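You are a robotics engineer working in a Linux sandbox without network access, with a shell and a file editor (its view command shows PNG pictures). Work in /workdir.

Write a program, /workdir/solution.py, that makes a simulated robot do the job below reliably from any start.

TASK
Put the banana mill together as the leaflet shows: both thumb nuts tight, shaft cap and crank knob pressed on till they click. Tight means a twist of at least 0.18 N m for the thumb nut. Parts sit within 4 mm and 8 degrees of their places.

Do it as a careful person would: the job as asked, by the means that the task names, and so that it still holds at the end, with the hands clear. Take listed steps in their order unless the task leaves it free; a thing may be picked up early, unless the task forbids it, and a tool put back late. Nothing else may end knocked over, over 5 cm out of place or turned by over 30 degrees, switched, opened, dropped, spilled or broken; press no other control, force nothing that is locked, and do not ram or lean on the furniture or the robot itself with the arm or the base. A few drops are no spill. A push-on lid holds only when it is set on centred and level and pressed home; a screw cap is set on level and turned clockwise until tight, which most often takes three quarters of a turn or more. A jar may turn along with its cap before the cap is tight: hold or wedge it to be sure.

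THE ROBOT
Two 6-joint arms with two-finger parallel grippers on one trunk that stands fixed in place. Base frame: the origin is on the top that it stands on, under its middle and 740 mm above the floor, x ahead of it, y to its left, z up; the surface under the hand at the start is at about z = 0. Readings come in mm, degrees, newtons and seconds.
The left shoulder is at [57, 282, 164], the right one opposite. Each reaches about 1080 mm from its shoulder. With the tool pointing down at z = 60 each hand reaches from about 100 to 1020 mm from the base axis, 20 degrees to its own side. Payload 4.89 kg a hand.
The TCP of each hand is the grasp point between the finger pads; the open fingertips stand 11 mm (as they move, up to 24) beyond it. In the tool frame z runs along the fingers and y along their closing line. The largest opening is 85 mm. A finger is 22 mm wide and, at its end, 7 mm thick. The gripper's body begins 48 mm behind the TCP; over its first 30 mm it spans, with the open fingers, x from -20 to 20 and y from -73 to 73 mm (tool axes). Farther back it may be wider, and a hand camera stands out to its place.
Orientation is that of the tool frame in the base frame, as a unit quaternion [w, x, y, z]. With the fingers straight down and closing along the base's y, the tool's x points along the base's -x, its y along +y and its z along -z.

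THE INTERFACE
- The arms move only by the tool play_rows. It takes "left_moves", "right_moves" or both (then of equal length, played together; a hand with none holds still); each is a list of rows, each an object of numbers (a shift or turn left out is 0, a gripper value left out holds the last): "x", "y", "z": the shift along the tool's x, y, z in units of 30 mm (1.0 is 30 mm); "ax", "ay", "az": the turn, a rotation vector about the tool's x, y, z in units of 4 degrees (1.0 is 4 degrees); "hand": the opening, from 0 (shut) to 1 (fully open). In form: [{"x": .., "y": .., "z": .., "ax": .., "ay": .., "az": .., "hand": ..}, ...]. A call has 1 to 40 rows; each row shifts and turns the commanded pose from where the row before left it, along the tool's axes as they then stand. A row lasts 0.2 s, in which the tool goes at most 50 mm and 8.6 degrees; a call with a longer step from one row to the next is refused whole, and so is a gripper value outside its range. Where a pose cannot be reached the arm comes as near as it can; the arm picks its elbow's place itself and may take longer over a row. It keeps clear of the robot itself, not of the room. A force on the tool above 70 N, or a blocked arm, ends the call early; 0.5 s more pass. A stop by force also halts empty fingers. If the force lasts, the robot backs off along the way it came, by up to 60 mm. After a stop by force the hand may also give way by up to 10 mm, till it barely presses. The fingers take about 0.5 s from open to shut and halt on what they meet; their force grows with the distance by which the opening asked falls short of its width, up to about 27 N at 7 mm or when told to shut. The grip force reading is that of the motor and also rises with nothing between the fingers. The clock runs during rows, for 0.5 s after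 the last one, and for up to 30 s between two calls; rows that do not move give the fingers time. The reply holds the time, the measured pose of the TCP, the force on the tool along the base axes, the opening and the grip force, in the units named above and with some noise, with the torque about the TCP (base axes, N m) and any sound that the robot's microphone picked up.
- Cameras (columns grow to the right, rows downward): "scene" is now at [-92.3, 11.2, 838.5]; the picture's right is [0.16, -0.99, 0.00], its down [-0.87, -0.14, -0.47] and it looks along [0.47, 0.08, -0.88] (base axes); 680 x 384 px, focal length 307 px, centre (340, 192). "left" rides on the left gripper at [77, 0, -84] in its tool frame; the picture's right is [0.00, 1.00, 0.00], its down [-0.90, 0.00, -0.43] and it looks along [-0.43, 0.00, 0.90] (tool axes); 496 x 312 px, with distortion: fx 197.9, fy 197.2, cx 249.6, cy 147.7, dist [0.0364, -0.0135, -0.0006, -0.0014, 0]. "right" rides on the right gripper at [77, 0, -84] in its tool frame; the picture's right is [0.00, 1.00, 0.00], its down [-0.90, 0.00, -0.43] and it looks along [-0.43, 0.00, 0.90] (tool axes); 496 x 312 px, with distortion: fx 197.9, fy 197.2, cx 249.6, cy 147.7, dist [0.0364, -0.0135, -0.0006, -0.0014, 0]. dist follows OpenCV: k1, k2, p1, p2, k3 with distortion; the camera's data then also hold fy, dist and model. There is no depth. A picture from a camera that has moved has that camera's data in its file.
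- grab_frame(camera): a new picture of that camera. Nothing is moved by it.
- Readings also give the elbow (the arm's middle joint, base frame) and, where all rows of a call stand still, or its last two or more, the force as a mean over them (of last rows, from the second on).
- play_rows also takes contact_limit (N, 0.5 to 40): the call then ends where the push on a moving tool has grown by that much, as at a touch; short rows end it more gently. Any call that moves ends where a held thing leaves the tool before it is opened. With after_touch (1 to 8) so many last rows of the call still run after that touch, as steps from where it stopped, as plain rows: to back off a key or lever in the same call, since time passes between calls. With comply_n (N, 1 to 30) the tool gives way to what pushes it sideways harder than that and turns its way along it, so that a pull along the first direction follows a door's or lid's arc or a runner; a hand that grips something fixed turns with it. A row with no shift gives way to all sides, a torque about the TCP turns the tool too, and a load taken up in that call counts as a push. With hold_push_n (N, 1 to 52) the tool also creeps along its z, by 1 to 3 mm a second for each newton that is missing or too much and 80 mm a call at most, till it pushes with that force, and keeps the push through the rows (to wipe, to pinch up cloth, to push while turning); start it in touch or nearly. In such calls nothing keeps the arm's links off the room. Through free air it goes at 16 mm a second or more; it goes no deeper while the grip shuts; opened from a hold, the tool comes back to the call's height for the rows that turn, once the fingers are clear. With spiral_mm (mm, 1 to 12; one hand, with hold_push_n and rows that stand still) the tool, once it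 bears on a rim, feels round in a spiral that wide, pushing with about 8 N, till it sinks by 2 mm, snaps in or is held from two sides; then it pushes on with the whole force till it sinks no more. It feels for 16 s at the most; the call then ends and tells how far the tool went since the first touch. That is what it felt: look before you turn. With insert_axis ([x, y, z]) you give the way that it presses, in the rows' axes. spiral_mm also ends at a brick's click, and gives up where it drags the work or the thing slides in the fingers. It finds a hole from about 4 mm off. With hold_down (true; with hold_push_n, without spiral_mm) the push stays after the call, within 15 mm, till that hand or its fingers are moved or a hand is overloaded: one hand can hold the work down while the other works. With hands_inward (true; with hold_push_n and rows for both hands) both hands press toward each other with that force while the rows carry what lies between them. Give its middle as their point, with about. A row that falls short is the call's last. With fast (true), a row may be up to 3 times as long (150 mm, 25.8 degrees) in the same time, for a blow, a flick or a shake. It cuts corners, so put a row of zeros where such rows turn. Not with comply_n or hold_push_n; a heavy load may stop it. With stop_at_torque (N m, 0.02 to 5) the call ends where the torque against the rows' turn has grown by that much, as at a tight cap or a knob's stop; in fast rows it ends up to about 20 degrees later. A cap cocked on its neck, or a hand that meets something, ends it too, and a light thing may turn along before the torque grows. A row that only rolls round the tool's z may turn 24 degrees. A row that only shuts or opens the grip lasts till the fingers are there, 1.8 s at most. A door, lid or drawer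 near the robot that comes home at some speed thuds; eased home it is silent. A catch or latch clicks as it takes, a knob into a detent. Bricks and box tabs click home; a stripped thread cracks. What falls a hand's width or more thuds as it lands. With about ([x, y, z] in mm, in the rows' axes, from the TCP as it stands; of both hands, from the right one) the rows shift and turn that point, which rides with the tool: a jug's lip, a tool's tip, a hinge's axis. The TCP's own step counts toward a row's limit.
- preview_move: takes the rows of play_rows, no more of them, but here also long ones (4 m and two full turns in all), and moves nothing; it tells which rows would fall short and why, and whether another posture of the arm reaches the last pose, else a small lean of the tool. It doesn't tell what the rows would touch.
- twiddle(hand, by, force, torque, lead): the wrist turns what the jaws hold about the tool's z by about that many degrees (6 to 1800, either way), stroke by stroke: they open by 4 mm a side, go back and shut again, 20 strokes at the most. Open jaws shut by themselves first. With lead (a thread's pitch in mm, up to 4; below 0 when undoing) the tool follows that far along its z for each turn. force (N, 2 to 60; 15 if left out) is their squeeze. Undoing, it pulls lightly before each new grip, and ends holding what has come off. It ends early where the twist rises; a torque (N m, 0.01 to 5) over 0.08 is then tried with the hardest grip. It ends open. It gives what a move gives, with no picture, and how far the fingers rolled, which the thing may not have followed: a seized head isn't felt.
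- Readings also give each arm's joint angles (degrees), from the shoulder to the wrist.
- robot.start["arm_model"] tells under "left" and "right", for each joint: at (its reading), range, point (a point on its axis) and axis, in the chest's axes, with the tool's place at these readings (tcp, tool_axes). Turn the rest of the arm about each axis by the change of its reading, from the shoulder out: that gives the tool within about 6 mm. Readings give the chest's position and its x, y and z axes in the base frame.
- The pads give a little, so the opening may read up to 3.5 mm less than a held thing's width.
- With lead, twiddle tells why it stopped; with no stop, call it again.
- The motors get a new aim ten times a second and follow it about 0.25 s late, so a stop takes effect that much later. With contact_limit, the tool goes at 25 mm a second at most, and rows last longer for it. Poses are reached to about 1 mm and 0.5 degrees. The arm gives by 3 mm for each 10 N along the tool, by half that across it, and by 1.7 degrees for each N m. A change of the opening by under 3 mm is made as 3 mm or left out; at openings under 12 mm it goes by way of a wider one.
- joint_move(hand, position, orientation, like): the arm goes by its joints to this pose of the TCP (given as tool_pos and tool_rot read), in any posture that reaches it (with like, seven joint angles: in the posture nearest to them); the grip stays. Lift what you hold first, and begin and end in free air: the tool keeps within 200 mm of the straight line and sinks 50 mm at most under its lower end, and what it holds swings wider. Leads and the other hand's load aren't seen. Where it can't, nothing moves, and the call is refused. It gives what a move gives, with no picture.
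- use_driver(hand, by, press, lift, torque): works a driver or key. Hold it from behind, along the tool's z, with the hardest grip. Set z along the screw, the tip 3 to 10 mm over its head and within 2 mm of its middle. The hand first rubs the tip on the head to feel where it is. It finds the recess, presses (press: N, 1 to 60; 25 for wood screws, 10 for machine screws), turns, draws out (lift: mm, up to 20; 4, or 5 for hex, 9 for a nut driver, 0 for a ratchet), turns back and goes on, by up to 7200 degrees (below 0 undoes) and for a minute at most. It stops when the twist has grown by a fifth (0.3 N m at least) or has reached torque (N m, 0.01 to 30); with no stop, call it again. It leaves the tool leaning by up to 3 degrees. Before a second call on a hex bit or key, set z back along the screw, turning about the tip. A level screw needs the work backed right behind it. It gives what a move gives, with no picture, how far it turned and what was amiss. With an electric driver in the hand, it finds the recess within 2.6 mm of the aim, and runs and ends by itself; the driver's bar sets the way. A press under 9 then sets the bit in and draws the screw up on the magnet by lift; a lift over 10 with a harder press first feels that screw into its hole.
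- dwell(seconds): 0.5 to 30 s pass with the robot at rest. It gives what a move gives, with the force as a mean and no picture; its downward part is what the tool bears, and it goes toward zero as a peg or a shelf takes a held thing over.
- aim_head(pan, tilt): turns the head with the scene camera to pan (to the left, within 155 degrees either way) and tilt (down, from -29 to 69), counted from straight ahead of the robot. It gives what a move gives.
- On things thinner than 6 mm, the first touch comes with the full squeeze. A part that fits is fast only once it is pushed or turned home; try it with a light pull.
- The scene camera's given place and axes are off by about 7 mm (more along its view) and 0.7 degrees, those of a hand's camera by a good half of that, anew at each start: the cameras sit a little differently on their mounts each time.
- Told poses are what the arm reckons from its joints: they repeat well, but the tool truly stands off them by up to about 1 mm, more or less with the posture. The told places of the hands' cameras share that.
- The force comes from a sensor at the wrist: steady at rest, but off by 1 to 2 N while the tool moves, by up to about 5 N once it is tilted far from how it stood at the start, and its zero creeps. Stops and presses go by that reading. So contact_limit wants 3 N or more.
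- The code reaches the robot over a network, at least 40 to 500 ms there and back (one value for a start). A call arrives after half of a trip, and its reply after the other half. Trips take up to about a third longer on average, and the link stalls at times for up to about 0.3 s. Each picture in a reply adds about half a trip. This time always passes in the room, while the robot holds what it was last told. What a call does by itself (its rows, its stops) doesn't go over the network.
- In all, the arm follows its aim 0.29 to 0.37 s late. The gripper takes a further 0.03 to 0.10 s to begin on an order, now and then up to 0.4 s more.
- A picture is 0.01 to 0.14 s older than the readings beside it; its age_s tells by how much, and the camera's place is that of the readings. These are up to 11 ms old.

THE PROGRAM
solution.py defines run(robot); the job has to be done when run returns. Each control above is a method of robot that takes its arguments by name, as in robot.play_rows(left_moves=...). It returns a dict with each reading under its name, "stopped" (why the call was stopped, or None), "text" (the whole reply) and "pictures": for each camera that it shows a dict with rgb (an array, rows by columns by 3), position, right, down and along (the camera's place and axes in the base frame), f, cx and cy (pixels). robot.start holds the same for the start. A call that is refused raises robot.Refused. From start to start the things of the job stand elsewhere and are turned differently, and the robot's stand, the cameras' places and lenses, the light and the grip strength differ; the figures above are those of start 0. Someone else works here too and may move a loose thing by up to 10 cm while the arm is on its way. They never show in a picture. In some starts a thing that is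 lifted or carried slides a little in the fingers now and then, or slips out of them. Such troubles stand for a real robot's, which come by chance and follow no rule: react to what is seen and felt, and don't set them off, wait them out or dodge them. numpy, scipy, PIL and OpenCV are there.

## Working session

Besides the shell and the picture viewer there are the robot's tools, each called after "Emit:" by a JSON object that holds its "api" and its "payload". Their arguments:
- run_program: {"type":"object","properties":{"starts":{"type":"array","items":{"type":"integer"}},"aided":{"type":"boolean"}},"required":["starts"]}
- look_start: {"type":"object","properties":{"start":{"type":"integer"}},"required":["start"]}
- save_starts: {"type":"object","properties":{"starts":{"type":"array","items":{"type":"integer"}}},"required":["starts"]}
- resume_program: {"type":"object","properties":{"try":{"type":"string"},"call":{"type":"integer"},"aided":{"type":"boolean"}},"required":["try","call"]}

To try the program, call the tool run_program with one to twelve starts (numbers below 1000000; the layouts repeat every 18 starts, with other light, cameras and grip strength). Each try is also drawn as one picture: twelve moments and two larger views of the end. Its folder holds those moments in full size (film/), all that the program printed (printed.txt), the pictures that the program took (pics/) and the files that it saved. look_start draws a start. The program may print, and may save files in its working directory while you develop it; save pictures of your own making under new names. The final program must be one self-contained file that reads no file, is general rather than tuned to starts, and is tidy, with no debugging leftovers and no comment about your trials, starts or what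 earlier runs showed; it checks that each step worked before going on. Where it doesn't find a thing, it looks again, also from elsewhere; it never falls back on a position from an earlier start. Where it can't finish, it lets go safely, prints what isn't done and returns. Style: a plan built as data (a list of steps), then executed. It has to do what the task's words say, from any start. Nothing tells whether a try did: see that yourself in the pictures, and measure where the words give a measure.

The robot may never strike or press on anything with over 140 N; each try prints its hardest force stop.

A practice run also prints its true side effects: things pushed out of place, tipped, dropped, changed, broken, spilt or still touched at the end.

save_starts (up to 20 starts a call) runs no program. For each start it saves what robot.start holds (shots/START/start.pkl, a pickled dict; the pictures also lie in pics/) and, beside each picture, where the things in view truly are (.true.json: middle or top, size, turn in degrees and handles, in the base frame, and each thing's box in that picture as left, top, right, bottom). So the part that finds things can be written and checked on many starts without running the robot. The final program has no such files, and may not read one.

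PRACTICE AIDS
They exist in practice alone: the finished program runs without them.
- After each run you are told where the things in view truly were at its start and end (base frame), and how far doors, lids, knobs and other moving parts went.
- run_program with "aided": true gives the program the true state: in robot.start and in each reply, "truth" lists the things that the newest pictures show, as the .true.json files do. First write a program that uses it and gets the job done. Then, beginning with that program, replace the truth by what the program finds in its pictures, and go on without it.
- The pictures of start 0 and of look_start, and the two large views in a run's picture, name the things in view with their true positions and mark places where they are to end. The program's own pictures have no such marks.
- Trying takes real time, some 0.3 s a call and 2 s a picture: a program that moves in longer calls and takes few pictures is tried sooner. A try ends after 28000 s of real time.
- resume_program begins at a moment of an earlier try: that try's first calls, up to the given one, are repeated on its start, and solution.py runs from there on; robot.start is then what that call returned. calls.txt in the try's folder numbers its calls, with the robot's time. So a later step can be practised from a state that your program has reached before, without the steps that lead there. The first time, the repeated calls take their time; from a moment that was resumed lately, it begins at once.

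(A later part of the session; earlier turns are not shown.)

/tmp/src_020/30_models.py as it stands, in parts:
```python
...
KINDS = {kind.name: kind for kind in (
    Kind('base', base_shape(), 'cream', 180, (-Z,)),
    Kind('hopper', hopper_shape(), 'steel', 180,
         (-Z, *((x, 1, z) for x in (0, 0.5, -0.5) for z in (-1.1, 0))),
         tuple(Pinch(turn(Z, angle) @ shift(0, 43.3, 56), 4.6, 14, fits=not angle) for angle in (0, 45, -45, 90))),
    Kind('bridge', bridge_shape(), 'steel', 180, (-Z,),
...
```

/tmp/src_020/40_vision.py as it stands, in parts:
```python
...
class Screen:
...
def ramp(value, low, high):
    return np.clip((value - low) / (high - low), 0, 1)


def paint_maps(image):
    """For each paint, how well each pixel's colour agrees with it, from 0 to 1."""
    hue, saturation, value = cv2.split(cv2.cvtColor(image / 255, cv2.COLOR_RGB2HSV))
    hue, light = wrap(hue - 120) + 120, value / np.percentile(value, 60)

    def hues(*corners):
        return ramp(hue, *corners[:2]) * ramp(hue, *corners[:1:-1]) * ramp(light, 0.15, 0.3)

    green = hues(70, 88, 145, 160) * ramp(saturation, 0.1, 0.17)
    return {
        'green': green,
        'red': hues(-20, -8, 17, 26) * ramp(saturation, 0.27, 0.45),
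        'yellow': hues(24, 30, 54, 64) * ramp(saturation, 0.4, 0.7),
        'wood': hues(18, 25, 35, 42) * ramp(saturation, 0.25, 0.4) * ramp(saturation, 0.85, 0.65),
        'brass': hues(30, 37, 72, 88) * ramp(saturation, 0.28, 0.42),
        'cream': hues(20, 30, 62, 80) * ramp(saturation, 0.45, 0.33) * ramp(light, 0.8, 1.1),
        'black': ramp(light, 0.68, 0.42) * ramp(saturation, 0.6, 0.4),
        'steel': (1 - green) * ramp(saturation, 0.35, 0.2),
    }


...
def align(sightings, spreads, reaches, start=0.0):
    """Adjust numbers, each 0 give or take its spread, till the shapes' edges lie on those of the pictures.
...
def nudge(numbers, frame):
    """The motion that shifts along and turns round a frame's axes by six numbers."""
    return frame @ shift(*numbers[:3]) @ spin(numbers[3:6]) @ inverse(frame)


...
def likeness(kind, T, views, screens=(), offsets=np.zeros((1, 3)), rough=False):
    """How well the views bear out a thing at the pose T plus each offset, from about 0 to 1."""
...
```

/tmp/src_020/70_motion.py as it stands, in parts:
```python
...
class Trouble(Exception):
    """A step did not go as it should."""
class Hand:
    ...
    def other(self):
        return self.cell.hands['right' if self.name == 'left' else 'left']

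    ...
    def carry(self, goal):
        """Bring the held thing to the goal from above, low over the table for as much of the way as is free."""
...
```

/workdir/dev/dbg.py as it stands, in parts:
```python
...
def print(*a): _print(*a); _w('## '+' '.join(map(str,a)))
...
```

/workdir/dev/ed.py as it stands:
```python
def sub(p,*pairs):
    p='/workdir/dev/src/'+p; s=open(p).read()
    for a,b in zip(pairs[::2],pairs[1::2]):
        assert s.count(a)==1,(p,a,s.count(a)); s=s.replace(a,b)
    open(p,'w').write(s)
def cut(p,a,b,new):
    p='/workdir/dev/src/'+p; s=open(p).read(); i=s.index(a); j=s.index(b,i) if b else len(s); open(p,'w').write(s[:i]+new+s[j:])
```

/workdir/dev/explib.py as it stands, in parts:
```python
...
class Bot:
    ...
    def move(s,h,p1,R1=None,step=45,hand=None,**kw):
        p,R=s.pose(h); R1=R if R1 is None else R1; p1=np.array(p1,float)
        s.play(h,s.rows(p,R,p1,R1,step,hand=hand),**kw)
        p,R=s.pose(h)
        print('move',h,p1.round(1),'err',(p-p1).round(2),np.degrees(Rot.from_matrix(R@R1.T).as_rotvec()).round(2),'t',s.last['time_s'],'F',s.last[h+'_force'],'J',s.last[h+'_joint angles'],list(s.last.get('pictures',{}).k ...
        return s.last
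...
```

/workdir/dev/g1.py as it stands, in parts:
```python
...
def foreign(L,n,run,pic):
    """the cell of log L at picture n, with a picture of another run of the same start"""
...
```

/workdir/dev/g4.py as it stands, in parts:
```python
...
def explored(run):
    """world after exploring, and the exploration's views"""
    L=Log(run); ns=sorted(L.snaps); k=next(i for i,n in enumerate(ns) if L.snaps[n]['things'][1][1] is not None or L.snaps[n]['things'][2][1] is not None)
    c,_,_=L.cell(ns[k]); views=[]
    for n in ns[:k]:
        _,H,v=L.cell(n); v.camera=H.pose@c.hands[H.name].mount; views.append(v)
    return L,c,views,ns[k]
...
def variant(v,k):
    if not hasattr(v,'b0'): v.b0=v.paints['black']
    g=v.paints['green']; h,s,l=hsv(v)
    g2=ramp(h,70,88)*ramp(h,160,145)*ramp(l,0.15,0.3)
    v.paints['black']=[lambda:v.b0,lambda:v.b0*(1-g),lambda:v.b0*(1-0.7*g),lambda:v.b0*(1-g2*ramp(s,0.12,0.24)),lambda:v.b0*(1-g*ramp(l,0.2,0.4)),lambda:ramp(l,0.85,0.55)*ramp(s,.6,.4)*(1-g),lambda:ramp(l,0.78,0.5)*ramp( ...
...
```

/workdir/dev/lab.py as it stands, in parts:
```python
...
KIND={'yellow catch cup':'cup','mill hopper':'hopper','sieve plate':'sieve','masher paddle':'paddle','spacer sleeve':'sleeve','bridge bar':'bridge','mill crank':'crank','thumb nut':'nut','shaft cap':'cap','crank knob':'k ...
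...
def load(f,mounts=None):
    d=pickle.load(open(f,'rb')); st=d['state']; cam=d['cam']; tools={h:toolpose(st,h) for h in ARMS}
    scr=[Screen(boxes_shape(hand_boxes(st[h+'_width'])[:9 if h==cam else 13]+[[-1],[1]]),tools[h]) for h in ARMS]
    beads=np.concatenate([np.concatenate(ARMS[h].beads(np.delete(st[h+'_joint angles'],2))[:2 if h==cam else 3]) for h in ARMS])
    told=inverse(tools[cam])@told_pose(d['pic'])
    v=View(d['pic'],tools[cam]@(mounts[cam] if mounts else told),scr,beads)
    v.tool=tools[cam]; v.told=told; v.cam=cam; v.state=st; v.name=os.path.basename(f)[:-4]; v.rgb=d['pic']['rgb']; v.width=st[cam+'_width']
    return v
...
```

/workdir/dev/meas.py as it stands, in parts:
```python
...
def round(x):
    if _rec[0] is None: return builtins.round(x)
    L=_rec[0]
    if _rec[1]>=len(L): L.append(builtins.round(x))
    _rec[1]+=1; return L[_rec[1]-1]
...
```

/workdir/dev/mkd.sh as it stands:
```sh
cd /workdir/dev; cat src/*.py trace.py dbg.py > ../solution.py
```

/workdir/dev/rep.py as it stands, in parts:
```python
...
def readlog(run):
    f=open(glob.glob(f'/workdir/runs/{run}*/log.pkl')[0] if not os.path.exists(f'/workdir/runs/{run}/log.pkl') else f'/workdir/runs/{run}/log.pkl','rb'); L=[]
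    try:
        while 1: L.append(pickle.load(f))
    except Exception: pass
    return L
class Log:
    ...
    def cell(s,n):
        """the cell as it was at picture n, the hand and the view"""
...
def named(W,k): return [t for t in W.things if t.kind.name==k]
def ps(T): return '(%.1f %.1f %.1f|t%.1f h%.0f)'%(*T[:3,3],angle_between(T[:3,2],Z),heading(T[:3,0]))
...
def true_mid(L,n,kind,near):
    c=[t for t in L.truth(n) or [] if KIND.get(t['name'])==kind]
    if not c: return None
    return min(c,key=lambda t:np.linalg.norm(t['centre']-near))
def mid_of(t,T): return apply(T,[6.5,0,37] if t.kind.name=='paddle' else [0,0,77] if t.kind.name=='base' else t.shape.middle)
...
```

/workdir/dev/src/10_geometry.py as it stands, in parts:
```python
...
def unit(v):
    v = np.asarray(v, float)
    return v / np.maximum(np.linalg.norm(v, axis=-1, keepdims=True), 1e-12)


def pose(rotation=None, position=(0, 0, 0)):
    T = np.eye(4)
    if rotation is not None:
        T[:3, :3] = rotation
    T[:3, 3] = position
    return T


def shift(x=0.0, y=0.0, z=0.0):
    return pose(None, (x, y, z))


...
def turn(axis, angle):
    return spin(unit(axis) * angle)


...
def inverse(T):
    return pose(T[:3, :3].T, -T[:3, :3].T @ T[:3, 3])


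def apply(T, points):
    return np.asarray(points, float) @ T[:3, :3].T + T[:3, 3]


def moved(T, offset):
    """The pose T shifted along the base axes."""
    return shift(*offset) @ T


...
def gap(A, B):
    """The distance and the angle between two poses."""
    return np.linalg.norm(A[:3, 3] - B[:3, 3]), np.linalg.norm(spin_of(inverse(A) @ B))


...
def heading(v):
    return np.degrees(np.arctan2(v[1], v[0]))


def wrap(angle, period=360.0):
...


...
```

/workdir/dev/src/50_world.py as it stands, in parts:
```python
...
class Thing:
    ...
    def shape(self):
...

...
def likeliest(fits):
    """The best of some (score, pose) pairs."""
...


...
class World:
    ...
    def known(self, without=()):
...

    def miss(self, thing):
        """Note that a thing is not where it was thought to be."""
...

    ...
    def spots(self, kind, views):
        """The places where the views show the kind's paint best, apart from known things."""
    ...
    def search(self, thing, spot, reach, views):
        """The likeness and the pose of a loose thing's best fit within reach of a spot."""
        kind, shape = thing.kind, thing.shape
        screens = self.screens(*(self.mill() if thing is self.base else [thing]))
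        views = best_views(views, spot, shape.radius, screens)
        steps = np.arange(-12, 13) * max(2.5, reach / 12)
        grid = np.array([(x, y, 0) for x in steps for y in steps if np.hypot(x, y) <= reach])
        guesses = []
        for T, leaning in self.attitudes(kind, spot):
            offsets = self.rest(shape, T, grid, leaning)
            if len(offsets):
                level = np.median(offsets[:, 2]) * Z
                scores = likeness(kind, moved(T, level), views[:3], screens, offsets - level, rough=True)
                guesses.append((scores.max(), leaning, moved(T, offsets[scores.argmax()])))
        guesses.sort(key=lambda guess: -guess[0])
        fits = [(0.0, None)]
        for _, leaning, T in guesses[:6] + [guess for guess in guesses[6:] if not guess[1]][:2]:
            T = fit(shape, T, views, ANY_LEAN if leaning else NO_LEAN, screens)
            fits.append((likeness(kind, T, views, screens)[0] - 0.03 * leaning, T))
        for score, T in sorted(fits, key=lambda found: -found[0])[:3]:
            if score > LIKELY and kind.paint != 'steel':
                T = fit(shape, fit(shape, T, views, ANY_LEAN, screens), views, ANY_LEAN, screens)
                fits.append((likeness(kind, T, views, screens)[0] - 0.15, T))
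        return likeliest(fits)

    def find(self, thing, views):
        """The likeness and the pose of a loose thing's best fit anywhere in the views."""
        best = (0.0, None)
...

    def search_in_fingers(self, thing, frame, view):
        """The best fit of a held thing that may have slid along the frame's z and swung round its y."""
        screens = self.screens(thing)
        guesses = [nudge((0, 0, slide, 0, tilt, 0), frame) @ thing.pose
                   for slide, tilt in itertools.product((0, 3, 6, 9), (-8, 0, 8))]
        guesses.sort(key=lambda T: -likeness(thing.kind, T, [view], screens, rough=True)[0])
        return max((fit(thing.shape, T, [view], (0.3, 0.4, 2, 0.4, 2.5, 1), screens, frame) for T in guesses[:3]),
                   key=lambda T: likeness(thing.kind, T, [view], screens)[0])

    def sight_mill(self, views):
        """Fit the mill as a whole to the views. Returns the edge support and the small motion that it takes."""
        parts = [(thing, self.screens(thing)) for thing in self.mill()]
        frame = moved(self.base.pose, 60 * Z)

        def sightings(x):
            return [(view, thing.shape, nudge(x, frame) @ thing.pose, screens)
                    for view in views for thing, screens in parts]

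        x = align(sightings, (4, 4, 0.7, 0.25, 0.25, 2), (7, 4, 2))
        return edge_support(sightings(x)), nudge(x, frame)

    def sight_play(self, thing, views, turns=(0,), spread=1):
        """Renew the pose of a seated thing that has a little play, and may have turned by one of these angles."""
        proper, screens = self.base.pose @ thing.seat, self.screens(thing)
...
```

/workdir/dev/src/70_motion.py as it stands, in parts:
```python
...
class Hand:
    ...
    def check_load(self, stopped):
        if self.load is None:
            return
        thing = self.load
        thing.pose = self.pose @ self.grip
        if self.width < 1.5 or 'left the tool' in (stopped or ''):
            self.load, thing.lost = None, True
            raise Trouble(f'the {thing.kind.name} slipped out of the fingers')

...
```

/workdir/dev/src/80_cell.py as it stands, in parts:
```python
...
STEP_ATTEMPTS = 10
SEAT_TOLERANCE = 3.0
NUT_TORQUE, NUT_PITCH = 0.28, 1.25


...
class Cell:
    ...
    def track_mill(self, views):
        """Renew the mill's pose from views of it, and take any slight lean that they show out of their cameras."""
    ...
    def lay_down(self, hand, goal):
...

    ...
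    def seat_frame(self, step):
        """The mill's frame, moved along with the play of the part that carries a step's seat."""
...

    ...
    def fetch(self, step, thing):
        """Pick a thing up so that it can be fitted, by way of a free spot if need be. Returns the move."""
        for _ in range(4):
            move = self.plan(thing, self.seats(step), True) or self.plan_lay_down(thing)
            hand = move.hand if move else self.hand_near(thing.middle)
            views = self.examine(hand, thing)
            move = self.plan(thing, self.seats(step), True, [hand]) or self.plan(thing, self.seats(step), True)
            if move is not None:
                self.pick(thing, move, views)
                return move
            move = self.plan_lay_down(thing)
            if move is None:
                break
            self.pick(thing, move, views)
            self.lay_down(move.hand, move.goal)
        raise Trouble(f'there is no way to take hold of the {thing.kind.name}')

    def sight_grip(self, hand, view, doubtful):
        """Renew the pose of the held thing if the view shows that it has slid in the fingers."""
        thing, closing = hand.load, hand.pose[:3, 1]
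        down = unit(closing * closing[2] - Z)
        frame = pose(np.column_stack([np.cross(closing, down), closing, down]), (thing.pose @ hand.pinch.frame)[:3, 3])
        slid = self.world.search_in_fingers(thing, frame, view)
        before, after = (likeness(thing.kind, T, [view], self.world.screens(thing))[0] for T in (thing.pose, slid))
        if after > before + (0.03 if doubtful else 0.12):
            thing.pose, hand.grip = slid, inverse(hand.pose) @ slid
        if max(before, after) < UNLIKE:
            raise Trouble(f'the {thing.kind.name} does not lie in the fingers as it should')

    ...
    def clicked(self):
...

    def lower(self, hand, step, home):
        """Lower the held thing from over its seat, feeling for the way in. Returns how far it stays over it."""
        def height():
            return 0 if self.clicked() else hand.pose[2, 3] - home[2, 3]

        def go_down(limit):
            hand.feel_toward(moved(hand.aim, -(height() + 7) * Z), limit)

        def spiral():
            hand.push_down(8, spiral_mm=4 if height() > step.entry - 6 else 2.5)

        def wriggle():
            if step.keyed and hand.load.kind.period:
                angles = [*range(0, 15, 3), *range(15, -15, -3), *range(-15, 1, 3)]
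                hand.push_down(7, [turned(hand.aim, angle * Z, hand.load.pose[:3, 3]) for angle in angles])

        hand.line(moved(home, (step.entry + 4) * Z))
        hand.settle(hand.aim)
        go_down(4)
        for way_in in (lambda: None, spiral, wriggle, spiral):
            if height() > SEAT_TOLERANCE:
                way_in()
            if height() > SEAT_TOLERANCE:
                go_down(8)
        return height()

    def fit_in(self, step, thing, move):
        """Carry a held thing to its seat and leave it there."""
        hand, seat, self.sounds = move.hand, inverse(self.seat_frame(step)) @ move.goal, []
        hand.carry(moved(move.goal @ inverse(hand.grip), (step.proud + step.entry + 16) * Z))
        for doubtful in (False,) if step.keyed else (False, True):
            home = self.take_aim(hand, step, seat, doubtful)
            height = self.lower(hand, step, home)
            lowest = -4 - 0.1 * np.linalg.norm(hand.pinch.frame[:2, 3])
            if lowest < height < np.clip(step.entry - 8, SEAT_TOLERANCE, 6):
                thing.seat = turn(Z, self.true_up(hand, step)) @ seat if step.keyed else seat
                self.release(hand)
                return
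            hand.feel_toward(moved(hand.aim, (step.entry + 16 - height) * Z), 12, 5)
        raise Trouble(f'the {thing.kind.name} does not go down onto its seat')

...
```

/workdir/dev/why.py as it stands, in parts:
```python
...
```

```bash
cd /workdir/dev; export OMP_NUM_THREADS=1 OPENBLAS_NUM_THREADS=1; cat ed.py; cp -r src /tmp/src_021; python - <<'E'
exec(open('/workdir/dev/ed.py').read())
sub('50_world.py',"""                fits.append((likeness(kind, T, views, screens)[0] - 0.15, T))
        return likeliest(fits)
""","""                fits.append((likeness(kind, T, views, screens)[0] - 0.15, T))
        twins = [other.middle for other in self.known([thing]) if other.kind is kind]
        return likeliest((score, T) for score, T in fits
                         if T is None or all(np.linalg.norm(apply(T, shape.middle) - twin) > 12 for twin in twins))
""")
E
cat > g5.py <<'E'
exec(open('/workdir/dev/g4.py').read().split("if __name__")[0])
def fp(W,views,kind,top):
    t=Thing(KINDS[kind]); best=(0,None)
    for spot in W.spots(t.kind,views)[:top]: best=likeliest([best,W.search(t,spot,8+0.45*t.shape.radius,views)])
    return best
for run in sys.argv[1:]:
    L,c,views,n=explored(run); W=c.world
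    if run=='022_start102': named(W,'crank')[0].pose=shift(329.2,-339.4,16)@turn(Z,-161); named(W,'sleeve')[1].pose=shift(346,-256,16)
    for k in (0,4,5,6):
        for v in views: variant(v,k)
        print(run,k,' '.join('%s %.2f %s'%(kind,s,ps(T) if T is not None else '') for kind in ('sleeve','crank') for s,T in [fp(W,views,kind,4)]),flush=True)
E
(timeout 570 python g5.py 022_start102 020_start62 018_start25 020_start68 019_start38 016_start5 > /tmp/o1.txt &  timeout 570 python g5.py 018_start20 019_start44 020_start52 018_start26 018_start34 020_start86 > /tmp/o2.txt; wait); cat /tmp/o1.txt /tmp/o2.txt
```

```text
def sub(p,*pairs):
    p='/workdir/dev/src/'+p; s=open(p).read()
    for a,b in zip(pairs[::2],pairs[1::2]):
        assert s.count(a)==1,(p,a,s.count(a)); s=s.replace(a,b)
    open(p,'w').write(s)
def cut(p,a,b,new):
    p='/workdir/dev/src/'+p; s=open(p).read(); i=s.index(a); j=s.index(b,i) if b else len(s); open(p,'w').write(s[:i]+new+s[j:])
022_start102 0 sleeve 0.38 (447.7 268.2 25.3|t90.0 h98) crank 0.27 (709.8 -191.4 12.2|t90.0 h178)
022_start102 4 sleeve 0.45 (611.5 -184.4 9.0|t90.0 h-1) crank 0.27 (709.8 -191.4 12.2|t90.0 h178)
022_start102 5 sleeve 0.45 (583.0 -183.8 9.0|t90.0 h-1) crank 0.32 (663.1 -180.8 -0.0|t0.0 h-5)
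022_start102 6 sleeve 0.44 (586.5 -184.1 9.0|t90.0 h9) crank 0.30 (663.1 -180.8 -0.0|t0.0 h-5)
020_start62 0 sleeve 0.26 (432.1 301.3 25.1|t90.0 h163) crank 0.26 (274.8 49.0 27.9|t90.1 h-97)
020_start62 4 sleeve 0.30 (267.0 59.9 24.5|t90.0 h108) crank 0.20 (276.0 70.9 32.0|t89.9 h-94)
020_start62 5 sleeve 0.22 (186.4 59.7 -1.1|t83.5 h1) crank 0.24 (536.6 196.4 19.3|t63.0 h-91)
020_start62 6 sleeve 0.19 (143.0 -322.5 8.9|t90.0 h-13) crank 0.19 (202.0 61.0 7.8|t45.1 h85)
018_start25 0 sleeve 0.36 (221.9 164.0 24.6|t90.0 h83) crank 0.24 (362.5 314.8 16.1|t0.0 h-24)
018_start25 4 sleeve 0.26 (129.3 -343.9 9.2|t90.0 h-100) crank 0.25 (490.3 -233.8 27.9|t89.8 h-90)
018_start25 5 sleeve 0.42 (603.9 -134.6 9.0|t90.0 h-3) crank 0.36 (490.3 -236.8 27.9|t89.8 h-90)
018_start25 6 sleeve 0.27 (130.8 -347.2 9.1|t90.0 h-95) crank 0.31 (490.3 -252.3 28.0|t89.8 h90)
020_start68 0 sleeve 0.39 (224.5 71.8 24.5|t90.0 h33) crank 0.27 (132.3 -294.6 15.2|t167.6 h-87)
020_start68 4 sleeve 0.25 (220.5 -21.3 24.6|t89.9 h98) crank 0.27 (132.3 -294.6 15.2|t167.6 h-87)
020_start68 5 sleeve 0.27 (130.7 -323.1 8.9|t90.0 h38) crank 0.31 (143.9 -302.1 11.8|t89.9 h-97)
020_start68 6 sleeve 0.35 (146.1 -159.2 23.9|t90.0 h-68) crank 0.30 (132.4 -294.2 15.2|t167.6 h-87)
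018_start20 0 sleeve 0.28 (147.2 -324.0 8.9|t90.0 h142) crank 0.36 (536.9 -49.0 12.1|t90.0 h82)
018_start20 4 sleeve 0.28 (147.2 -324.0 8.9|t90.0 h142) crank 0.34 (537.7 -81.3 12.0|t90.1 h84)
018_start20 5 sleeve 0.27 (130.8 -296.8 9.0|t90.0 h-150) crank 0.24 (103.2 -312.4 12.1|t90.0 h36)
018_start20 6 sleeve 0.27 (130.8 -296.8 9.0|t90.0 h-150) crank 0.27 (537.7 -226.7 28.0|t89.9 h89)
019_start44 0 sleeve 0.32 (467.9 284.9 25.0|t90.1 h-24) crank 0.22 (437.0 288.6 28.2|t90.0 h8)
019_start44 4 sleeve 0.19 (113.5 307.3 9.0|t90.0 h74) crank 0.19 (194.6 53.8 15.0|t167.4 h75)
019_start44 5 sleeve 0.24 (125.2 310.3 8.9|t90.0 h96) crank 0.25 (201.3 77.9 6.4|t46.3 h-64)
019_start44 6 sleeve 0.24 (144.8 -346.6 8.8|t90.0 h122) crank 0.23 (194.6 53.8 15.0|t167.4 h75)
020_start52 0 sleeve 0.27 (483.1 266.4 25.0|t90.0 h-36) crank 0.27 (477.9 272.3 31.8|t167.6 h164)
020_start52 4 sleeve 0.17 (168.6 167.6 8.9|t90.0 h-10) crank 0.25 (538.8 -145.0 27.8|t90.0 h-91)
020_start52 5 sleeve 0.24 (168.6 167.6 8.9|t90.0 h-10) crank 0.25 (197.4 169.0 9.3|t78.6 h-168)
020_start52 6 sleeve 0.23 (168.7 176.3 16.2|t90.0 h155) crank 0.23 (539.0 -144.9 26.2|t89.9 h-91)
018_start26 0 sleeve 0.29 (503.5 -241.4 25.0|t90.0 h-104) crank 0.24 (406.2 108.0 42.2|t89.2 h179)
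018_start26 4 sleeve 0.22 (105.1 -309.5 9.0|t90.1 h156) crank 0.24 (298.5 58.1 16.2|t0.1 h-169)
018_start26 5 sleeve 0.27 (148.7 -327.6 9.0|t90.0 h158) crank 0.26 (133.4 -331.8 15.3|t167.5 h70)
```

```bash
cd /workdir/dev; export OMP_NUM_THREADS=1 OPENBLAS_NUM_THREADS=1; grep -c twins src/50_world.py; python - <<'E'
exec(open('/workdir/dev/ed.py').read())
sub('40_vision.py',"""    green = hues(70, 88, 145, 160) * ramp(saturation, 0.1, 0.17)
""","""    greenish = hues(70, 88, 145, 160)
    green = greenish * ramp(saturation, 0.1, 0.17)
""","""        'black': ramp(light, 0.68, 0.42) * ramp(saturation, 0.6, 0.4),
""","""        'black': ramp(light, 0.78, 0.5) * ramp(saturation, 0.6, 0.4) * (1 - greenish * ramp(saturation, 0.12, 0.24)),
""")
cut('50_world.py',"    def search_in_fingers","    def sight_mill",'''    def search_in_fingers(self, thing, frame, view):
        """The best fit of a held thing that may have slid along the frame's z, swung round its y and twisted."""
        kind, screens = thing.kind, self.screens(thing)

        def ranked(poses, rough):
            return sorted(poses, key=lambda T: -likeness(kind, T, [view], screens, rough=rough)[0])

        def refined(T):
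            def posed(x):
                return nudge(x, frame) @ T @ turn(Z, x[6])

            spreads = (0.3, 0.4, 2, 0.4, 2.5, 1, 2 if kind.period else 0.01)
            return posed(align(lambda x: [(view, kind.shape, posed(x), screens)], spreads, (5, 3, 2)))

        guesses = [nudge((0, 0, slide, 0, tilt, 0), frame) @ thing.pose
                   for slide, tilt in itertools.product((0, 3, 6, 9), (-8, 0, 8))]
        fits = ranked(map(refined, ranked(guesses, True)[:3]), False)
        if kind.period:
            twisted = [fits[0] @ turn(Z, twist) for twist in np.arange(-30, 31, 1.5)]
            fits = ranked([fits[0], refined(ranked(twisted, True)[0])], False)
        return fits[0]

''')
E
cat > g6.py <<'E'
exec(open('/workdir/dev/g1.py').read().split("if __name__")[0])
def sight(c,H,v):
    t=H.load; W=c.world
    closing=H.pose[:3,1]; down=unit(closing*closing[2]-Z); frame=pose(np.column_stack([np.cross(closing,down),closing,down]),(t.pose@H.pinch.frame)[:3,3])
    slid=W.search_in_fingers(t,frame,v); return slid,[likeness(t.kind,T,[v],W.screens(t))[0] for T in (t.pose,slid)]
L=Log('022_start100'); c,H,v=foreign(L,76,'021_start100','101_left'); t0=time.time(); s,l=sight(c,H,v); print(ps(H.load.pose),ps(s),l,time.time()-t0)
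rng=np.random.default_rng(0); R=[]; last=None
for run,n,kind,*_ in pickle.load(open('held.pkl','rb')):
    if kind not in('hopper','crank','bridge','paddle') or run<'018': continue
    if last!=run: L=Log(run); last=run
    c,H,v=L.cell(n); t=H.load; t.pose=H.pose@H.grip; tr=true_mid(L,n,kind,t.middle); T0=t.pose
    e=lambda T:wrap(heading(T[:3,0])-tr['yaw'],t.kind.period)
    s,l=sight(c,H,v); row=[e(T0),e(s),l[1]-l[0]]
    tw=rng.choice([-1,1])*rng.uniform(3,20); t.pose=T0@turn(Z,tw); s2,l2=sight(c,H,v)
    R.append((kind,run,*row,tw,e(s2),l2[1]-l2[0]))
for k in ('hopper','crank','bridge','paddle'):
    A=np.array([r[2:] for r in R if r[0]==k]); print(k,len(A),'rms before/after',np.sqrt((A[:,:2]**2).mean(0)),'max',abs(A[:,:2]).max(0))
    for r in R:
        if r[0]==k and (abs(r[2])>1.5 or abs(r[3])>1.5 or (k in('hopper','crank') and (abs(r[6])>1.5 or r[7]<0.12))): print('   ',r[1],np.array(r[2:]))
E
time python g6.py
```

```text
2
(372.7 119.7 161.9|t0.5 h-90) (373.0 119.8 156.3|t0.4 h-99) [np.float64(0.17221833668436795), np.float64(0.6716057230860851)] 0.15394186973571777
hopper 37 rms before/after [1.12 0.34] max [3.84 0.75]
    018_start24 [ -3.59  -0.75   0.45 -12.2   -0.72   0.4 ]
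    018_start31 [-3.84 -0.6   0.6   9.66 -0.57  0.65]
    019_start40 [  1.     0.49   0.12 -15.49  11.16   0.11]
    019_start44 [ -1.84  -0.2    0.61 -19.53  -0.21   0.63]
    020_start68 [-0.16 -0.63 -0.    6.3  -0.64  0.1 ]
    022_start100 [ 2.16  0.01  0.49 14.43 13.17  0.45]
crank 32 rms before/after [1.52 0.31] max [5.59 0.64]
    018_start19 [  3.68   0.51   0.22 -18.52 -28.69   0.13]
    018_start29 [-5.59  0.24  0.35  8.74  0.28  0.29]
    019_start36 [ 1.11  0.04  0.07 14.42 26.76  0.06]
    020_start43 [ 3.97 -0.16  0.24 12.39 -0.19  0.35]
    020_start62 [-1.69 -0.44  0.11  5.4  -0.33  0.19]
bridge 35 rms before/after [0.25 0.23] max [0.6  0.61]
paddle 37 rms before/after [0.24 0.3 ] max [0.66 0.66]
real	1m3.415s
user	1m1.471s
sys	0m1.707s
```

```bash
cd /workdir/dev; export OMP_NUM_THREADS=1; python why.py /workdir/runs/01[3-9]_* /workdir/runs/020_* /workdir/runs/022_* 2>&1 | grep slipped | sed 's/slipped out of the fingers//' | cut -c1-190
```

```text
(no output)
```

```bash
cd /workdir/dev; export OMP_NUM_THREADS=1 OPENBLAS_NUM_THREADS=1; python - <<'E'
exec(open('/workdir/dev/ed.py').read())
sub('50_world.py',"""            twisted = [fits[0] @ turn(Z, twist) for twist in np.arange(-30, 31, 1.5)]
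            fits = ranked([fits[0], refined(ranked(twisted, True)[0])], False)
        return fits[0]
""","""            for start in (fits[0], thing.pose):
                fits.append(refined(ranked([start @ turn(Z, twist) for twist in np.arange(-27, 28, 1.5)], False)[0]))
        return ranked(fits, False)[0]
""")
E
cat >> g6.py <<'E'
Q=[]
for run,n,kind,*_ in pickle.load(open('held.pkl','rb')):
    if kind not in('hopper','crank','bridge') or run<'018': continue
    if last!=run: L=Log(run); last=run
    c,H,v=L.cell(n); t=H.load; t.pose=H.pose@H.grip; tr=true_mid(L,n,kind,t.middle); b=true_mid(L,n,'base',t.middle); c.track_mill([v]); T0=t.pose; s,l=sight(c,H,v)
    off=c.world.base.pose[:2,3]-b['centre'][:2] if b else 0
    Q.append((kind,l[1]-l[0],*(np.linalg.norm(mid_of(t,T)[:2]-tr['centre'][:2]-off) for T in (T0,s))))
for k in ('hopper','crank','bridge'):
    A=np.array([q[1:] for q in Q if q[0]==k])
    for lo,hi in ((-1,.03),(.03,.12),(.12,1)):
        B=A[(A[:,0]>lo)&(A[:,0]<=hi)]
        if len(B): print(k,lo,hi,len(B),np.sqrt((B[:,1:]**2).mean(0)))
E
(python g6.py > /tmp/o1.txt 2>&1 & for r in /workdir/runs/01[5-9]_* /workdir/runs/020_* /workdir/runs/022_*; do python why.py $r 2>/dev/null; done | grep slipped | sed 's/slipped out of the fingers//' | cut -c1-190; wait); cat /tmp/o1.txt
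```

```text
start0 48 cup into the ring: the cup  | @0(175,304,20,0)
start0 324 right thumb nut: the nut  | @301(373,189,167,0) @301(363,-212,24,0) @303(373,189,164,0) @323(363,-212,53,0)
start10 328 crank onto the shaft: the crank  | @0(233,-205,28,0) @327(232,-205,57,0) @328(274,-146,28,0)
start24 212 bridge over the posts: the bridge  | @0(260,120,30,0)
start24 253 left thumb nut: the nut  | @0(337,-133,24,0) @0(462,-266,24,0)
start29 415 crank knob: the knob  | @401(259,-178,41,85) @402(260,-178,27,85) @414(259,-179,66,85) @415(324,-59,27,85)
start41 122 paddle onto the pin: the paddle  | @0(484,0,53,0)
start41 326 crank onto the shaft: the crank  | @0(231,-214,28,0) @326(226,-219,28,0)
start44 115 hopper over the posts: the hopper  | @0(466,329,48,0) @114(466,329,78,0) @115(447,265,54,43)
start44 228 right sleeve: the sleeve  | @210(415,-333,38,0) @210(374,88,127,0) @227(415,-334,67,0) @228(412,-203,38,0)
start50 99 sieve into the hopper: the sieve  | @0(113,76,12,0)
start43 334 crank onto the shaft: the crank  | @0(254,-189,28,0) @333(254,-189,58,0) @334(272,-155,28,0)
start67 273 right thumb nut: the nut  | @250(332,-312,8,180) @272(331,-313,38,180) @273(214,-188,24,0) @274(374,189,163,0)
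start86 207 right sleeve: the sleeve  | @194(361,-320,25,90) @206(361,-319,65,90) @207(367,-405,8,90) @207(325,88,127,0)
start86 298 left thumb nut: the nut  | @0(275,-266,24,0) @0(287,-334,24,0) @297(275,-266,54,0) @298(288,-217,24,0)
start86 403 crank onto the shaft: the crank  | @0(172,-171,28,0) @403(178,-183,28,0)
start102 100 sieve into the hopper: the sieve  | @0(268,291,28,0) @99(268,291,58,0) @100(313,185,28,0)
(372.7 119.7 161.9|t0.5 h-90) (372.9 119.9 156.4|t0.2 h-99) [np.float64(0.17221833668436795), np.float64(0.676127886984756)] 0.24625754356384277
hopper 37 rms before/after [1.12 0.34] max [3.84 0.75]
    018_start20 [ 0.16 -0.05  0.08 15.4  13.89  0.11]
    018_start24 [ -3.59  -0.75   0.45 -12.2   -0.72   0.4 ]
    018_start31 [-3.84 -0.6   0.6   9.66 -0.57  0.65]
    019_start44 [ -1.84  -0.2    0.61 -19.53  -0.19   0.63]
    020_start68 [-0.16 -0.67 -0.01  6.3  -0.68  0.11]
    022_start100 [ 2.16  0.01  0.49 14.43 -0.47  0.56]
crank 32 rms before/after [1.52 0.31] max [5.59 0.64]
    018_start19 [  3.68   0.51   0.22 -18.52 -36.91   0.18]
    018_start29 [-5.59  0.24  0.35  8.74  0.28  0.29]
    019_start36 [ 1.11 -0.03  0.07 14.42 32.87  0.09]
    020_start43 [ 3.97 -0.16  0.24 12.39 -0.18  0.35]
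    020_start62 [-1.69 -0.44  0.11  5.4  -0.38  0.19]
bridge 35 rms before/after [0.25 0.23] max [0.6  0.61]
paddle 37 rms before/after [0.24 0.3 ] max [0.66 0.66]
hopper 0.03 0.12 3 [0.49 0.47]
hopper 0.12 1 34 [0.58 0.8 ]
crank -1 0.03 3 [1.69 1.61]
crank 0.03 0.12 16 [1.62 1.7 ]
crank 0.12 1 13 [1.78 1.58]
bridge -1 0.03 7 [0.56 0.6 ]
bridge 0.03 0.12 12 [0.7  0.91]
bridge 0.12 1 16 [0.65 1.01]
```

```bash
cd /workdir/dev; export OMP_NUM_THREADS=1 OPENBLAS_NUM_THREADS=1; cat > g7.py <<'E'
exec(open('/workdir/dev/g6.py').read().split("L=Log('022")[0])
Q=[]; last=None
for run,n,kind,d,*_ in pickle.load(open('held.pkl','rb')):
    if run<'018': continue
    if last!=run: L=Log(run); last=run
    c,H,v=L.cell(n); t=H.load; t.pose=H.pose@H.grip; tr=true_mid(L,n,kind,t.middle); b=true_mid(L,n,'base',t.middle)
    try: c.track_mill([v])
    except Trouble: continue
    T0=t.pose; s,l=sight(c,H,v); off=c.world.base.pose[:2,3]-b['centre'][:2] if b else 0
    Q.append((kind,run,l[0],l[1]-l[0],np.linalg.norm(((s-T0)@H.pinch.frame)[:3,3]),np.linalg.norm(apply(s,t.shape.corners)-apply(T0,t.shape.corners),axis=1).max(),gap(s,T0)[1],tr['centre'][2]-mid_of(t,T0)[2],*(np.linalg.norm(mid_of(t,T)[:2]-tr['centre'][:2]-off) for T in (T0,s))))
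pickle.dump(Q,open('Q.pkl','wb'))
for k in KINDS:
    A=np.array([q[2:] for q in Q if q[0]==k])
    if not len(A): continue
    B=A[A[:,1]>0.12]; print(k,len(A),'accepted',len(B),'before min %.2f'%A[:,0].min(),'slide pct',np.percentile(A[:,2],[50,90,100]))
    if k in('cup','nut','cap','knob','sleeve','sieve'): print(B[np.argsort(-B[:,2])][:5])
    else:
        for lo,hi in ((0,2),(2,3),(3,99)):
            C=B[(B[:,3]>lo)&(B[:,3]<=hi)]
            if len(C): print('   move',lo,hi,len(C),np.sqrt((C[:,-2:]**2).mean(0)),'true dz',C[:,5].mean().round(1))
E
python g7.py
```

```text
hopper 37 accepted 34 before min 0.15 slide pct [1.02 3.58 5.56]
   move 0 2 20 [0.6  0.77] true dz 0.4
   move 2 3 7 [0.53 0.9 ] true dz -0.2
   move 3 99 7 [0.55 0.76] true dz -1.0
bridge 35 accepted 16 before min 0.28 slide pct [0.72 1.46 4.78]
   move 0 2 9 [0.5  0.93] true dz -0.5
   move 2 3 2 [0.6  1.15] true dz -0.5
   move 3 99 5 [0.88 1.07] true dz -1.6
cup 39 accepted 2 before min 0.58 slide pct [1.26 4.3  5.07]
[[ 0.9   0.12  4.22  4.41  0.39  0.62  0.51  0.56]
 [ 0.58  0.25  2.2   2.3   0.17 -0.66  1.69  0.91]]
sieve 37 accepted 7 before min 0.45 slide pct [0.9  2.1  5.68]
[[ 0.57  0.26  5.68  6.19  0.73 -5.7   0.46  0.38]
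 [ 0.48  0.25  3.96  8.52  6.19 -4.59  0.65  0.84]
 [ 0.53  0.21  2.53  2.76  0.33  0.78  1.    0.86]
 [ 0.59  0.14  1.78  3.46  2.28 -0.31  0.26  0.04]
 [ 0.45  0.13  1.54  2.26  0.94 -0.86  0.17  0.43]]
paddle 37 accepted 10 before min 0.28 slide pct [0.85 2.04 5.9 ]
   move 0 2 2 [7.67 7.52] true dz 0.4
   move 2 3 5 [7.21 6.96] true dz -0.0
   move 3 99 3 [9.77 9.3 ] true dz -5.2
sleeve 71 accepted 23 before min 0.34 slide pct [0.85 1.81 2.47]
[[ 0.49  0.21  2.47  2.5   0.17  0.07  1.09  0.96]
 [ 0.53  0.27  2.33  2.36  0.17  0.36  0.59  1.01]
 [ 0.34  0.13  2.32  3.2   3.45  0.47  1.06  0.86]
 [ 0.44  0.19  2.31  2.35  0.15  0.69  1.59  1.51]
 [ 0.49  0.18  2.29  2.32  0.14 -0.44  1.01  1.05]]
crank 32 accepted 13 before min 0.28 slide pct [1.32 2.32 3.51]
   move 0 2 3 [1.21 1.33] true dz -0.0
   move 2 3 4 [1.67 1.87] true dz -0.7
   move 3 99 6 [2.06 1.47] true dz -0.9
knob 36 accepted 13 before min 0.20 slide pct [0.96 1.9  4.61]
[[ 0.2   0.14  4.61  7.07  8.94  3.72  8.58  7.28]
 [ 0.46  0.26  3.79  6.11  8.51  0.17  1.2   1.99]
 [ 0.35  0.23  1.86  2.57  3.18 -0.98  1.05  1.07]
 [ 0.48  0.2   1.86  2.13  1.17 -0.23  0.92  0.77]
 [ 0.5   0.15  1.6   2.74  3.83 -0.15  0.32  0.96]]
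nut 69 accepted 17 before min 0.54 slide pct [0.67 1.66 2.66]
[[ 0.58  0.27  2.66  3.86  4.96  0.23  0.73  0.7 ]
 [ 0.65  0.23  2.21  2.53  1.37  0.62  0.56  0.86]
 [ 0.73  0.2   1.88  2.08  0.85 -0.26  0.09  0.39]
 [ 0.66  0.24  1.82  2.64  3.33 -0.14  1.7   1.65]
 [ 0.56  0.31  1.81  2.29  2.33 -0.08  0.74  1.44]]
cap 32 accepted 7 before min 0.21 slide pct [0.62 2.45 3.47]
[[ 0.21  0.42  3.47  3.57  0.58 -1.03  0.64  0.96]
 [ 0.27  0.39  3.03  3.24  1.23 -0.07  1.1   1.05]
 [ 0.39  0.32  2.72  2.84  0.73 -1.07  1.27  1.24]
 [ 0.51  0.23  2.53  2.85  1.81 -1.42  0.6   0.53]
 [ 0.5   0.15  1.73  1.89  0.94 -0.55  1.    1.24]]
```

```bash
cd /workdir/dev; export OMP_NUM_THREADS=1 OPENBLAS_NUM_THREADS=1; python - <<'E'
exec(open('/workdir/dev/ed.py').read())
sub('80_cell.py',"""SEAT_TOLERANCE = 3.0
""","""SEAT_TOLERANCE = 3.0
SHALLOW_ENTRY = 10.0    # on such a seat, a part that stands on the rim is like one that has sagged in the fingers
""",
"""            self.lay_down(move.hand, move.goal)
        raise Trouble(f'there is no way""","""            self.lay_down(move.hand, move.goal)
        if thing.seat is None:
            self.world.miss(thing)
        raise Trouble(f'there is no way""",
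"""    def lower(self, hand, step, home):
        \"\"\"Lower the held thing from over its seat, feeling for the way in. Returns how far it stays over it.\"\"\"
""","""    def lower(self, hand, step, home, sag):
        \"\"\"Lower the held thing from over its seat, feeling for the way in. Returns how far it stays over it.

        The thing may truly be higher than that by its sag in the fingers, which has only been seen, not felt.
        \"\"\"
""",
"spiral_mm=4 if height() > step.entry - 6 else 2.5","spiral_mm=4 if height() + sag > step.entry - 6 else 2.5",
"""        go_down(4)
        for way_in""","""        go_down(4)
        if height() <= SEAT_TOLERANCE < height() + sag and not self.clicked():
            spiral()
        for way_in""",
"""        hand, seat, self.sounds = move.hand, inverse(self.seat_frame(step)) @ move.goal, []
        hand.carry(moved(move.goal @ inverse(hand.grip), (step.proud + step.entry + 16) * Z))
""","""        hand, seat, self.sounds = move.hand, inverse(self.seat_frame(step)) @ move.goal, []
        first_grip = hand.grip
        hand.carry(moved(move.goal @ inverse(hand.grip), (step.proud + step.entry + 16) * Z))
""",
"""            height = self.lower(hand, step, home)
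            lowest = -4 - 0.1 * np.linalg.norm(hand.pinch.frame[:2, 3])
""","""            sag = max(0, (home @ first_grip - home @ hand.grip)[2, 3]) if step.entry < SHALLOW_ENTRY else 0
            height = self.lower(hand, step, home, sag)
            lowest = -4 - sag - 0.05 * np.linalg.norm(hand.pinch.frame[:2, 3])
""",
"has slid in the fingers.\"\"\"","has moved in the fingers.\"\"\"")
E
awk 'length>120{print FILENAME": "FNR}' src/*.py; cat fake.py | head -70; (TRACE=0 timeout 560 python fake.py 3 > /tmp/o1.txt 2>&1 & TRACE=0 timeout 560 python fake.py 12 > /tmp/o2.txt 2>&1; wait); tail -n 16 /tmp/o1.txt /tmp/o2.txt
```

```text
exec(open('/workdir/dev/lab.py').read())
COL=dict(green=(70,120,80),cream=(205,195,165),steel=(120,122,128),yellow=(215,175,30),brass=(170,145,70),red=(170,45,35),black=(28,28,30),wood=(175,130,85),table=(110,108,112),white=(190,190,190))
class Fake:
    class Refused(Exception): pass
    def __init__(s,n):
        s.start=pickle.load(open(f'/workdir/shots/{n}/start.pkl','rb')); s.arms={h:Arm(h,s.start) for h in ('left','right')}; s.r=dict(s.start); s.t=0
        s.th=[[KINDS[k],T.copy()] for k,T in pickle.load(open(f'/workdir/dev/found{n}.pkl','rb'))]
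        b=[T for k,T,t in truth_things(n) if k=='base'][0]; s.board=moved(b,-b[2,3]*Z); s.th[0][1]=levelled(b)
        s.T={h:toolpose(s.start,h) for h in s.arms}; s.w={h:85. for h in s.arms}; s.held={h:None for h in s.arms}
        s.mount=pickle.load(open('/workdir/dev/mounts.pkl','rb'))[n]; s.told={h:inverse(s.T[h])@told_pose(s.start['pictures'][h]) for h in s.arms}
        s.pics=0; s.rng=np.random.default_rng(0); s.pressed=set(); s.mingap=99
    def reply(s,**k):
        for h in s.arms:
            j=s.arms[h].solve(s.T[h])
            if j is None: print('FAKE unreachable',h,s.T[h][:3,3])
            else: s.r[h+'_joint angles']=np.insert(j,2,0)
            s.r[h+'_tool_pos']=s.T[h][:3,3].copy(); s.r[h+'_tool_rot']=np.roll(Rotation.from_matrix(s.T[h][:3,:3]).as_quat(),1); s.r[h+'_width']=s.w[h]
        s.t+=0.8
        return {**{a:b for a,b in s.r.items() if a!='pictures'},'stopped':None,'time_s':s.t,'text':'',**k}
    def support(s,t):
        k,T=t; M=s.th[0][1]; p=apply(inverse(M),T[:3,3])
        for st in PLAN:
            if st.kind==k.name and np.hypot(*(p[:2]-st.seat[:2]))<3:
                low=min(p[2],apply(inverse(M),apply(T,k.shape.corners))[:,2].min()) if k.reversible else p[2]
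                return low-st.seat[2]-st.proud
        c=apply(T,k.shape.corners); return (c[:,2]-16).min()
    def grip(s,h,w):
        if s.held[h] is not None:
            if w>s.w[h]: t=s.held[h][0]; t[1]=moved(t[1],-s.support(t)*Z); s.held[h]=None; s.w[h]=w
            return
        if w<s.w[h]:
            for t in s.th[1:]:
                p=apply(inverse(s.T[h])@t[1],np.concatenate([t[0].shape.skin,t[0].shape.edges[:,0]])); tip=fingertip(t[0].pinches[0].width)
                p=p[(abs(p[:,0])<(11 if t[0].name!='hopper' else 4))&(p[:,2]<tip)&(p[:,2]>tip-37)&(abs(p[:,1])<s.w[h]/2)]
                if len(p)>3 and np.ptp(p[:,1])>w:
                    t[1]=moved(t[1],-s.T[h][:3,1]*(p[:,1].max()+p[:,1].min())/2); s.held[h]=(t,inverse(s.T[h])@t[1]); s.w[h]=np.ptp(p[:,1])-1; return
        s.w[h]=w
    def top(s,h):
        tip=apply(s.T[h],fingertip(s.w[h])*Z)
        for t in s.th:
            if t[0].name in('cap','knob') and s.w[h]<2:
                q=apply(t[1],t[0].shape.corners[:,2].max()*Z)
                if np.hypot(*(q-tip)[:2])<6 and tip[2]<q[2]+0.01: return t,q[2]-tip[2]
        return None,0
    def play_rows(s,**k):
        for h in s.arms:
            for r in k.get(h+'_moves',[]):
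                d=np.array([r['x'],r['y'],r['z']])*30; a=4*np.array([r['ax'],r['ay'],r['az']])
                if np.linalg.norm(d)>50 or np.linalg.norm(a)>8.6: raise s.Refused('step too long')
                s.T[h]=s.T[h]@shift(*d)@spin(a); s.t+=0.2
                if s.held[h]: s.held[h][0][1]=s.T[h]@s.held[h][1]
                if 'hand' in r: s.grip(h,r['hand']*85)
                for t in s.th:
                    if s.held[h] and t is s.held[h][0] or np.linalg.norm(t[1][:3,3]-s.T[h][:3,3])>250: continue
                    g=box_gap(apply(inverse(s.T[h])@t[1],t[0].shape.cloud),hand_boxes(s.w[h]+2))
                    if g<0 and not(s.w[h]<2 and t[0].name in('cap','knob')): print(f'FAKE hand {h} hits {t[0].name} {g:.1f}')
                if 'contact_limit' in k:
                    deep=-s.support(s.held[h][0]) if s.held[h] else s.top(h)[1]
                    if deep>0:
                        s.T[h]=moved(s.T[h],deep*Z)
                        if s.held[h]: s.held[h][0][1]=s.T[h]@s.held[h][1]
                        return s.reply(stopped='contact')
                if k.get('hold_push_n',0)>=18:
                    t=s.top(h)[0]
                    if t and id(t) not in s.pressed: s.pressed.add(id(t)); t[1]=moved(t[1],-2*Z); return s.reply(heard='snap')
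        return s.reply()
    def twiddle(s,hand,**k):
        t=min((t for t in s.th if t[0].name=='nut'),key=lambda t:np.linalg.norm(t[1][:3,3]-s.T[hand][:3,3])); s.t+=40
        left=t[1][2,3]-156; d=min(left,5); t[1]=moved(t[1],-d*Z); s.T[hand]=moved(s.T[hand],-d*Z)
        return s.reply(stopped='the twist at the wrist rose to the torque asked for' if left<=5 else None)
==> /tmp/o1.txt <==
=== start 3
cup into the ring: done
hopper over the posts: done
sieve into the hopper: done
paddle onto the pin: done
left sleeve: done
right sleeve: done
bridge over the posts: done
left thumb nut: done
right thumb nut: done
crank onto the shaft: done
shaft cap: done
crank knob: done
sim 1071 cpu 194 pics 123

==> /tmp/o2.txt <==
=== start 12
cup into the ring: done
hopper over the posts: done
sieve into the hopper: done
paddle onto the pin: done
left sleeve: done
right sleeve: done
bridge over the posts: done
left thumb nut: done
right thumb nut: the nut does not go down onto its seat
right thumb nut: done
crank onto the shaft: done
shaft cap: done
crank knob: done
sim 1118 cpu 177 pics 125
```

```bash
cd /workdir/dev; export OMP_NUM_THREADS=1 OPENBLAS_NUM_THREADS=1; TRACE=1 timeout 560 python fake.py 12 > /tmp/o2.txt 2>&1; grep -A22 "left thumb nut: done" /tmp/o2.txt | cut -c1-170; bash mkd.sh
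```

```text
left thumb nut: done
plan(nut #24 True) -> right/w26.8/c5.4/tilt0>0 1.0s
examine(right nut) -> #2 1.0s
plan(nut #24 True #1) -> right/w26.8/c5.4/tilt0>0 0.8s
pick(nut right/w26.8/c5.4/tilt0>0 #2) -> None 0.2s
 sight_mill(#1) -> [0.78 (0.3 0.2 -0.8|t0 h0)] 0.1s
take_aim(right nut (68.0 -0.0 140.0|t0 h120) False) -> (375.3 -47.7 192.8|t180 h-150) 0.3s
lower(right nut (375.3 -47.7 192.8|t180 h-150) 0) -> -7.00 0.1s
 sight_mill(#1) -> [0.77 (0.2 0.4 -1.1|t0 h-0)] 0.1s
take_aim(right nut (68.0 -0.0 140.0|t0 h120) True) -> (375.3 -47.9 191.8|t180 h-150) 0.3s
lower(right nut (375.3 -47.9 191.8|t180 h-150) 0) -> -7.00 0.1s
right thumb nut: the nut does not go down onto its seat
lay_down(right (280.0 220.0 16.0|t0 h120)) -> None 0.4s
plan(nut #24 True) -> left/w26.8/c13.1/tilt0>0 1.7s
examine(left nut) -> #2 1.2s
plan(nut #24 True #1) -> None 2.3s
plan(nut #24 True) -> None 4.4s
 plan(nut #24 False None) -> None 4.6s
 plan(nut #96 False None) -> None 4.7s
 plan(nut #24 False None) -> left/w26.8/c51.7/tilt60>30 4.7s
plan_lay_down(nut) -> left/w26.8/c51.7/tilt60>30 14.1s
pick(nut left/w26.8/c51.7/tilt60>30 #2) -> None 0.4s
lay_down(left (373.6 256.3 29.4|t90 h120)) -> None 0.4s
```

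```bash
cd /workdir/dev; export OMP_NUM_THREADS=1 OPENBLAS_NUM_THREADS=1; cat > g8.py <<'E'
exec(open('/workdir/dev/rep.py').read())
for k,T in pickle.load(open('found12.pkl','rb')):
    if k=='nut': print(ps(T))
for run in sorted(os.path.basename(r) for p in ('01[3-9]*','020*','022*') for r in glob.glob('/workdir/runs/'+p)):
    try: L=readlog(run)
    except Exception: continue
    L=[e for e in L if e[0]!='snap' and isinstance(e[2],dict)]; first=set(); end={}
    for n,e in enumerate(L):
        for t in e[2].get('truth') or []:
            k=KIND.get(t['name'])
            if not k: continue
            if n<40 and t['tilt']>3 and k!='knob': first.add((k,*map(int,t['centre']),int(t['tilt'])))
            if t['centre'][2]>50 and n>len(L)-40: end[k,round(t['centre'][1]/60) if k in('nut','sleeve') else 0]=(int(t['centre'][2]),int(t['tilt']))
    bad={k:v for k,v in end.items() if v[1]>3}
    if first or bad: print(run,'start',sorted(first),'END',bad)
E
python g8.py
```

```text
(425.5 -366.6 35.4|t179.3 h-81)
(519.4 -273.8 16.1|t0.1 h1)
018_start19 start [('nut', 472, -396, 13, 90)] END {}
018_start20 start [('crank', 175, 181, 10, 90)] END {}
018_start21 start [('crank', 192, 192, 21, 23), ('cup', 188, 304, 29, 23)] END {}
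018_start25 start [('nut', 347, -346, 14, 90)] END {}
018_start26 start [('cup', 184, 36, 28, 20), ('sieve', 203, 225, 26, 22)] END {}
018_start27 start [] END {('knob', 0): (187, 51)}
018_start31 start [('nut', 332, -312, 8, 180)] END {}
018_start32 start [('sleeve', 266, -405, 8, 90)] END {}
018_start33 start [('sieve', 182, 236, 21, 14)] END {}
018_start34 start [('sieve', 174, 118, 20, 12)] END {}
019_start37 start [('nut', 472, -395, 13, 90)] END {}
019_start38 start [('crank', 175, 181, 10, 90)] END {}
019_start39 start [('crank', 192, 192, 21, 23), ('cup', 188, 304, 29, 23)] END {}
019_start40 start [('crank', 173, -125, 10, 90), ('cup', 193, 259, 30, 28), ('sieve', 205, 419, 27, 23)] END {}
019_start44 start [('cup', 184, 36, 28, 20), ('sieve', 203, 225, 26, 22)] END {}
019_start49 start [('nut', 332, -312, 8, 180)] END {}
019_start50 start [('sleeve', 266, -405, 8, 90)] END {}
019_start53 start [('sieve', 199, 382, 25, 20)] END {}
020_start43 start [('nut', 347, -345, 14, 90)] END {}
020_start51 start [('sieve', 182, 236, 21, 14)] END {}
020_start52 start [('sieve', 174, 118, 20, 12)] END {}
020_start56 start [('crank', 175, 181, 10, 90)] END {}
020_start58 start [('crank', 173, -125, 10, 90), ('cup', 193, 259, 30, 28), ('sieve', 205, 419, 27, 23)] END {}
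020_start62 start [('cup', 184, 36, 28, 20), ('sieve', 203, 225, 26, 22)] END {}
020_start67 start [('nut', 332, -312, 8, 180)] END {}
020_start68 start [('sleeve', 266, -405, 8, 90)] END {('sleeve', -1): (126, 180)}
020_start86 start [('sleeve', 266, -405, 8, 90)] END {('sleeve', -1): (126, 180)}
```

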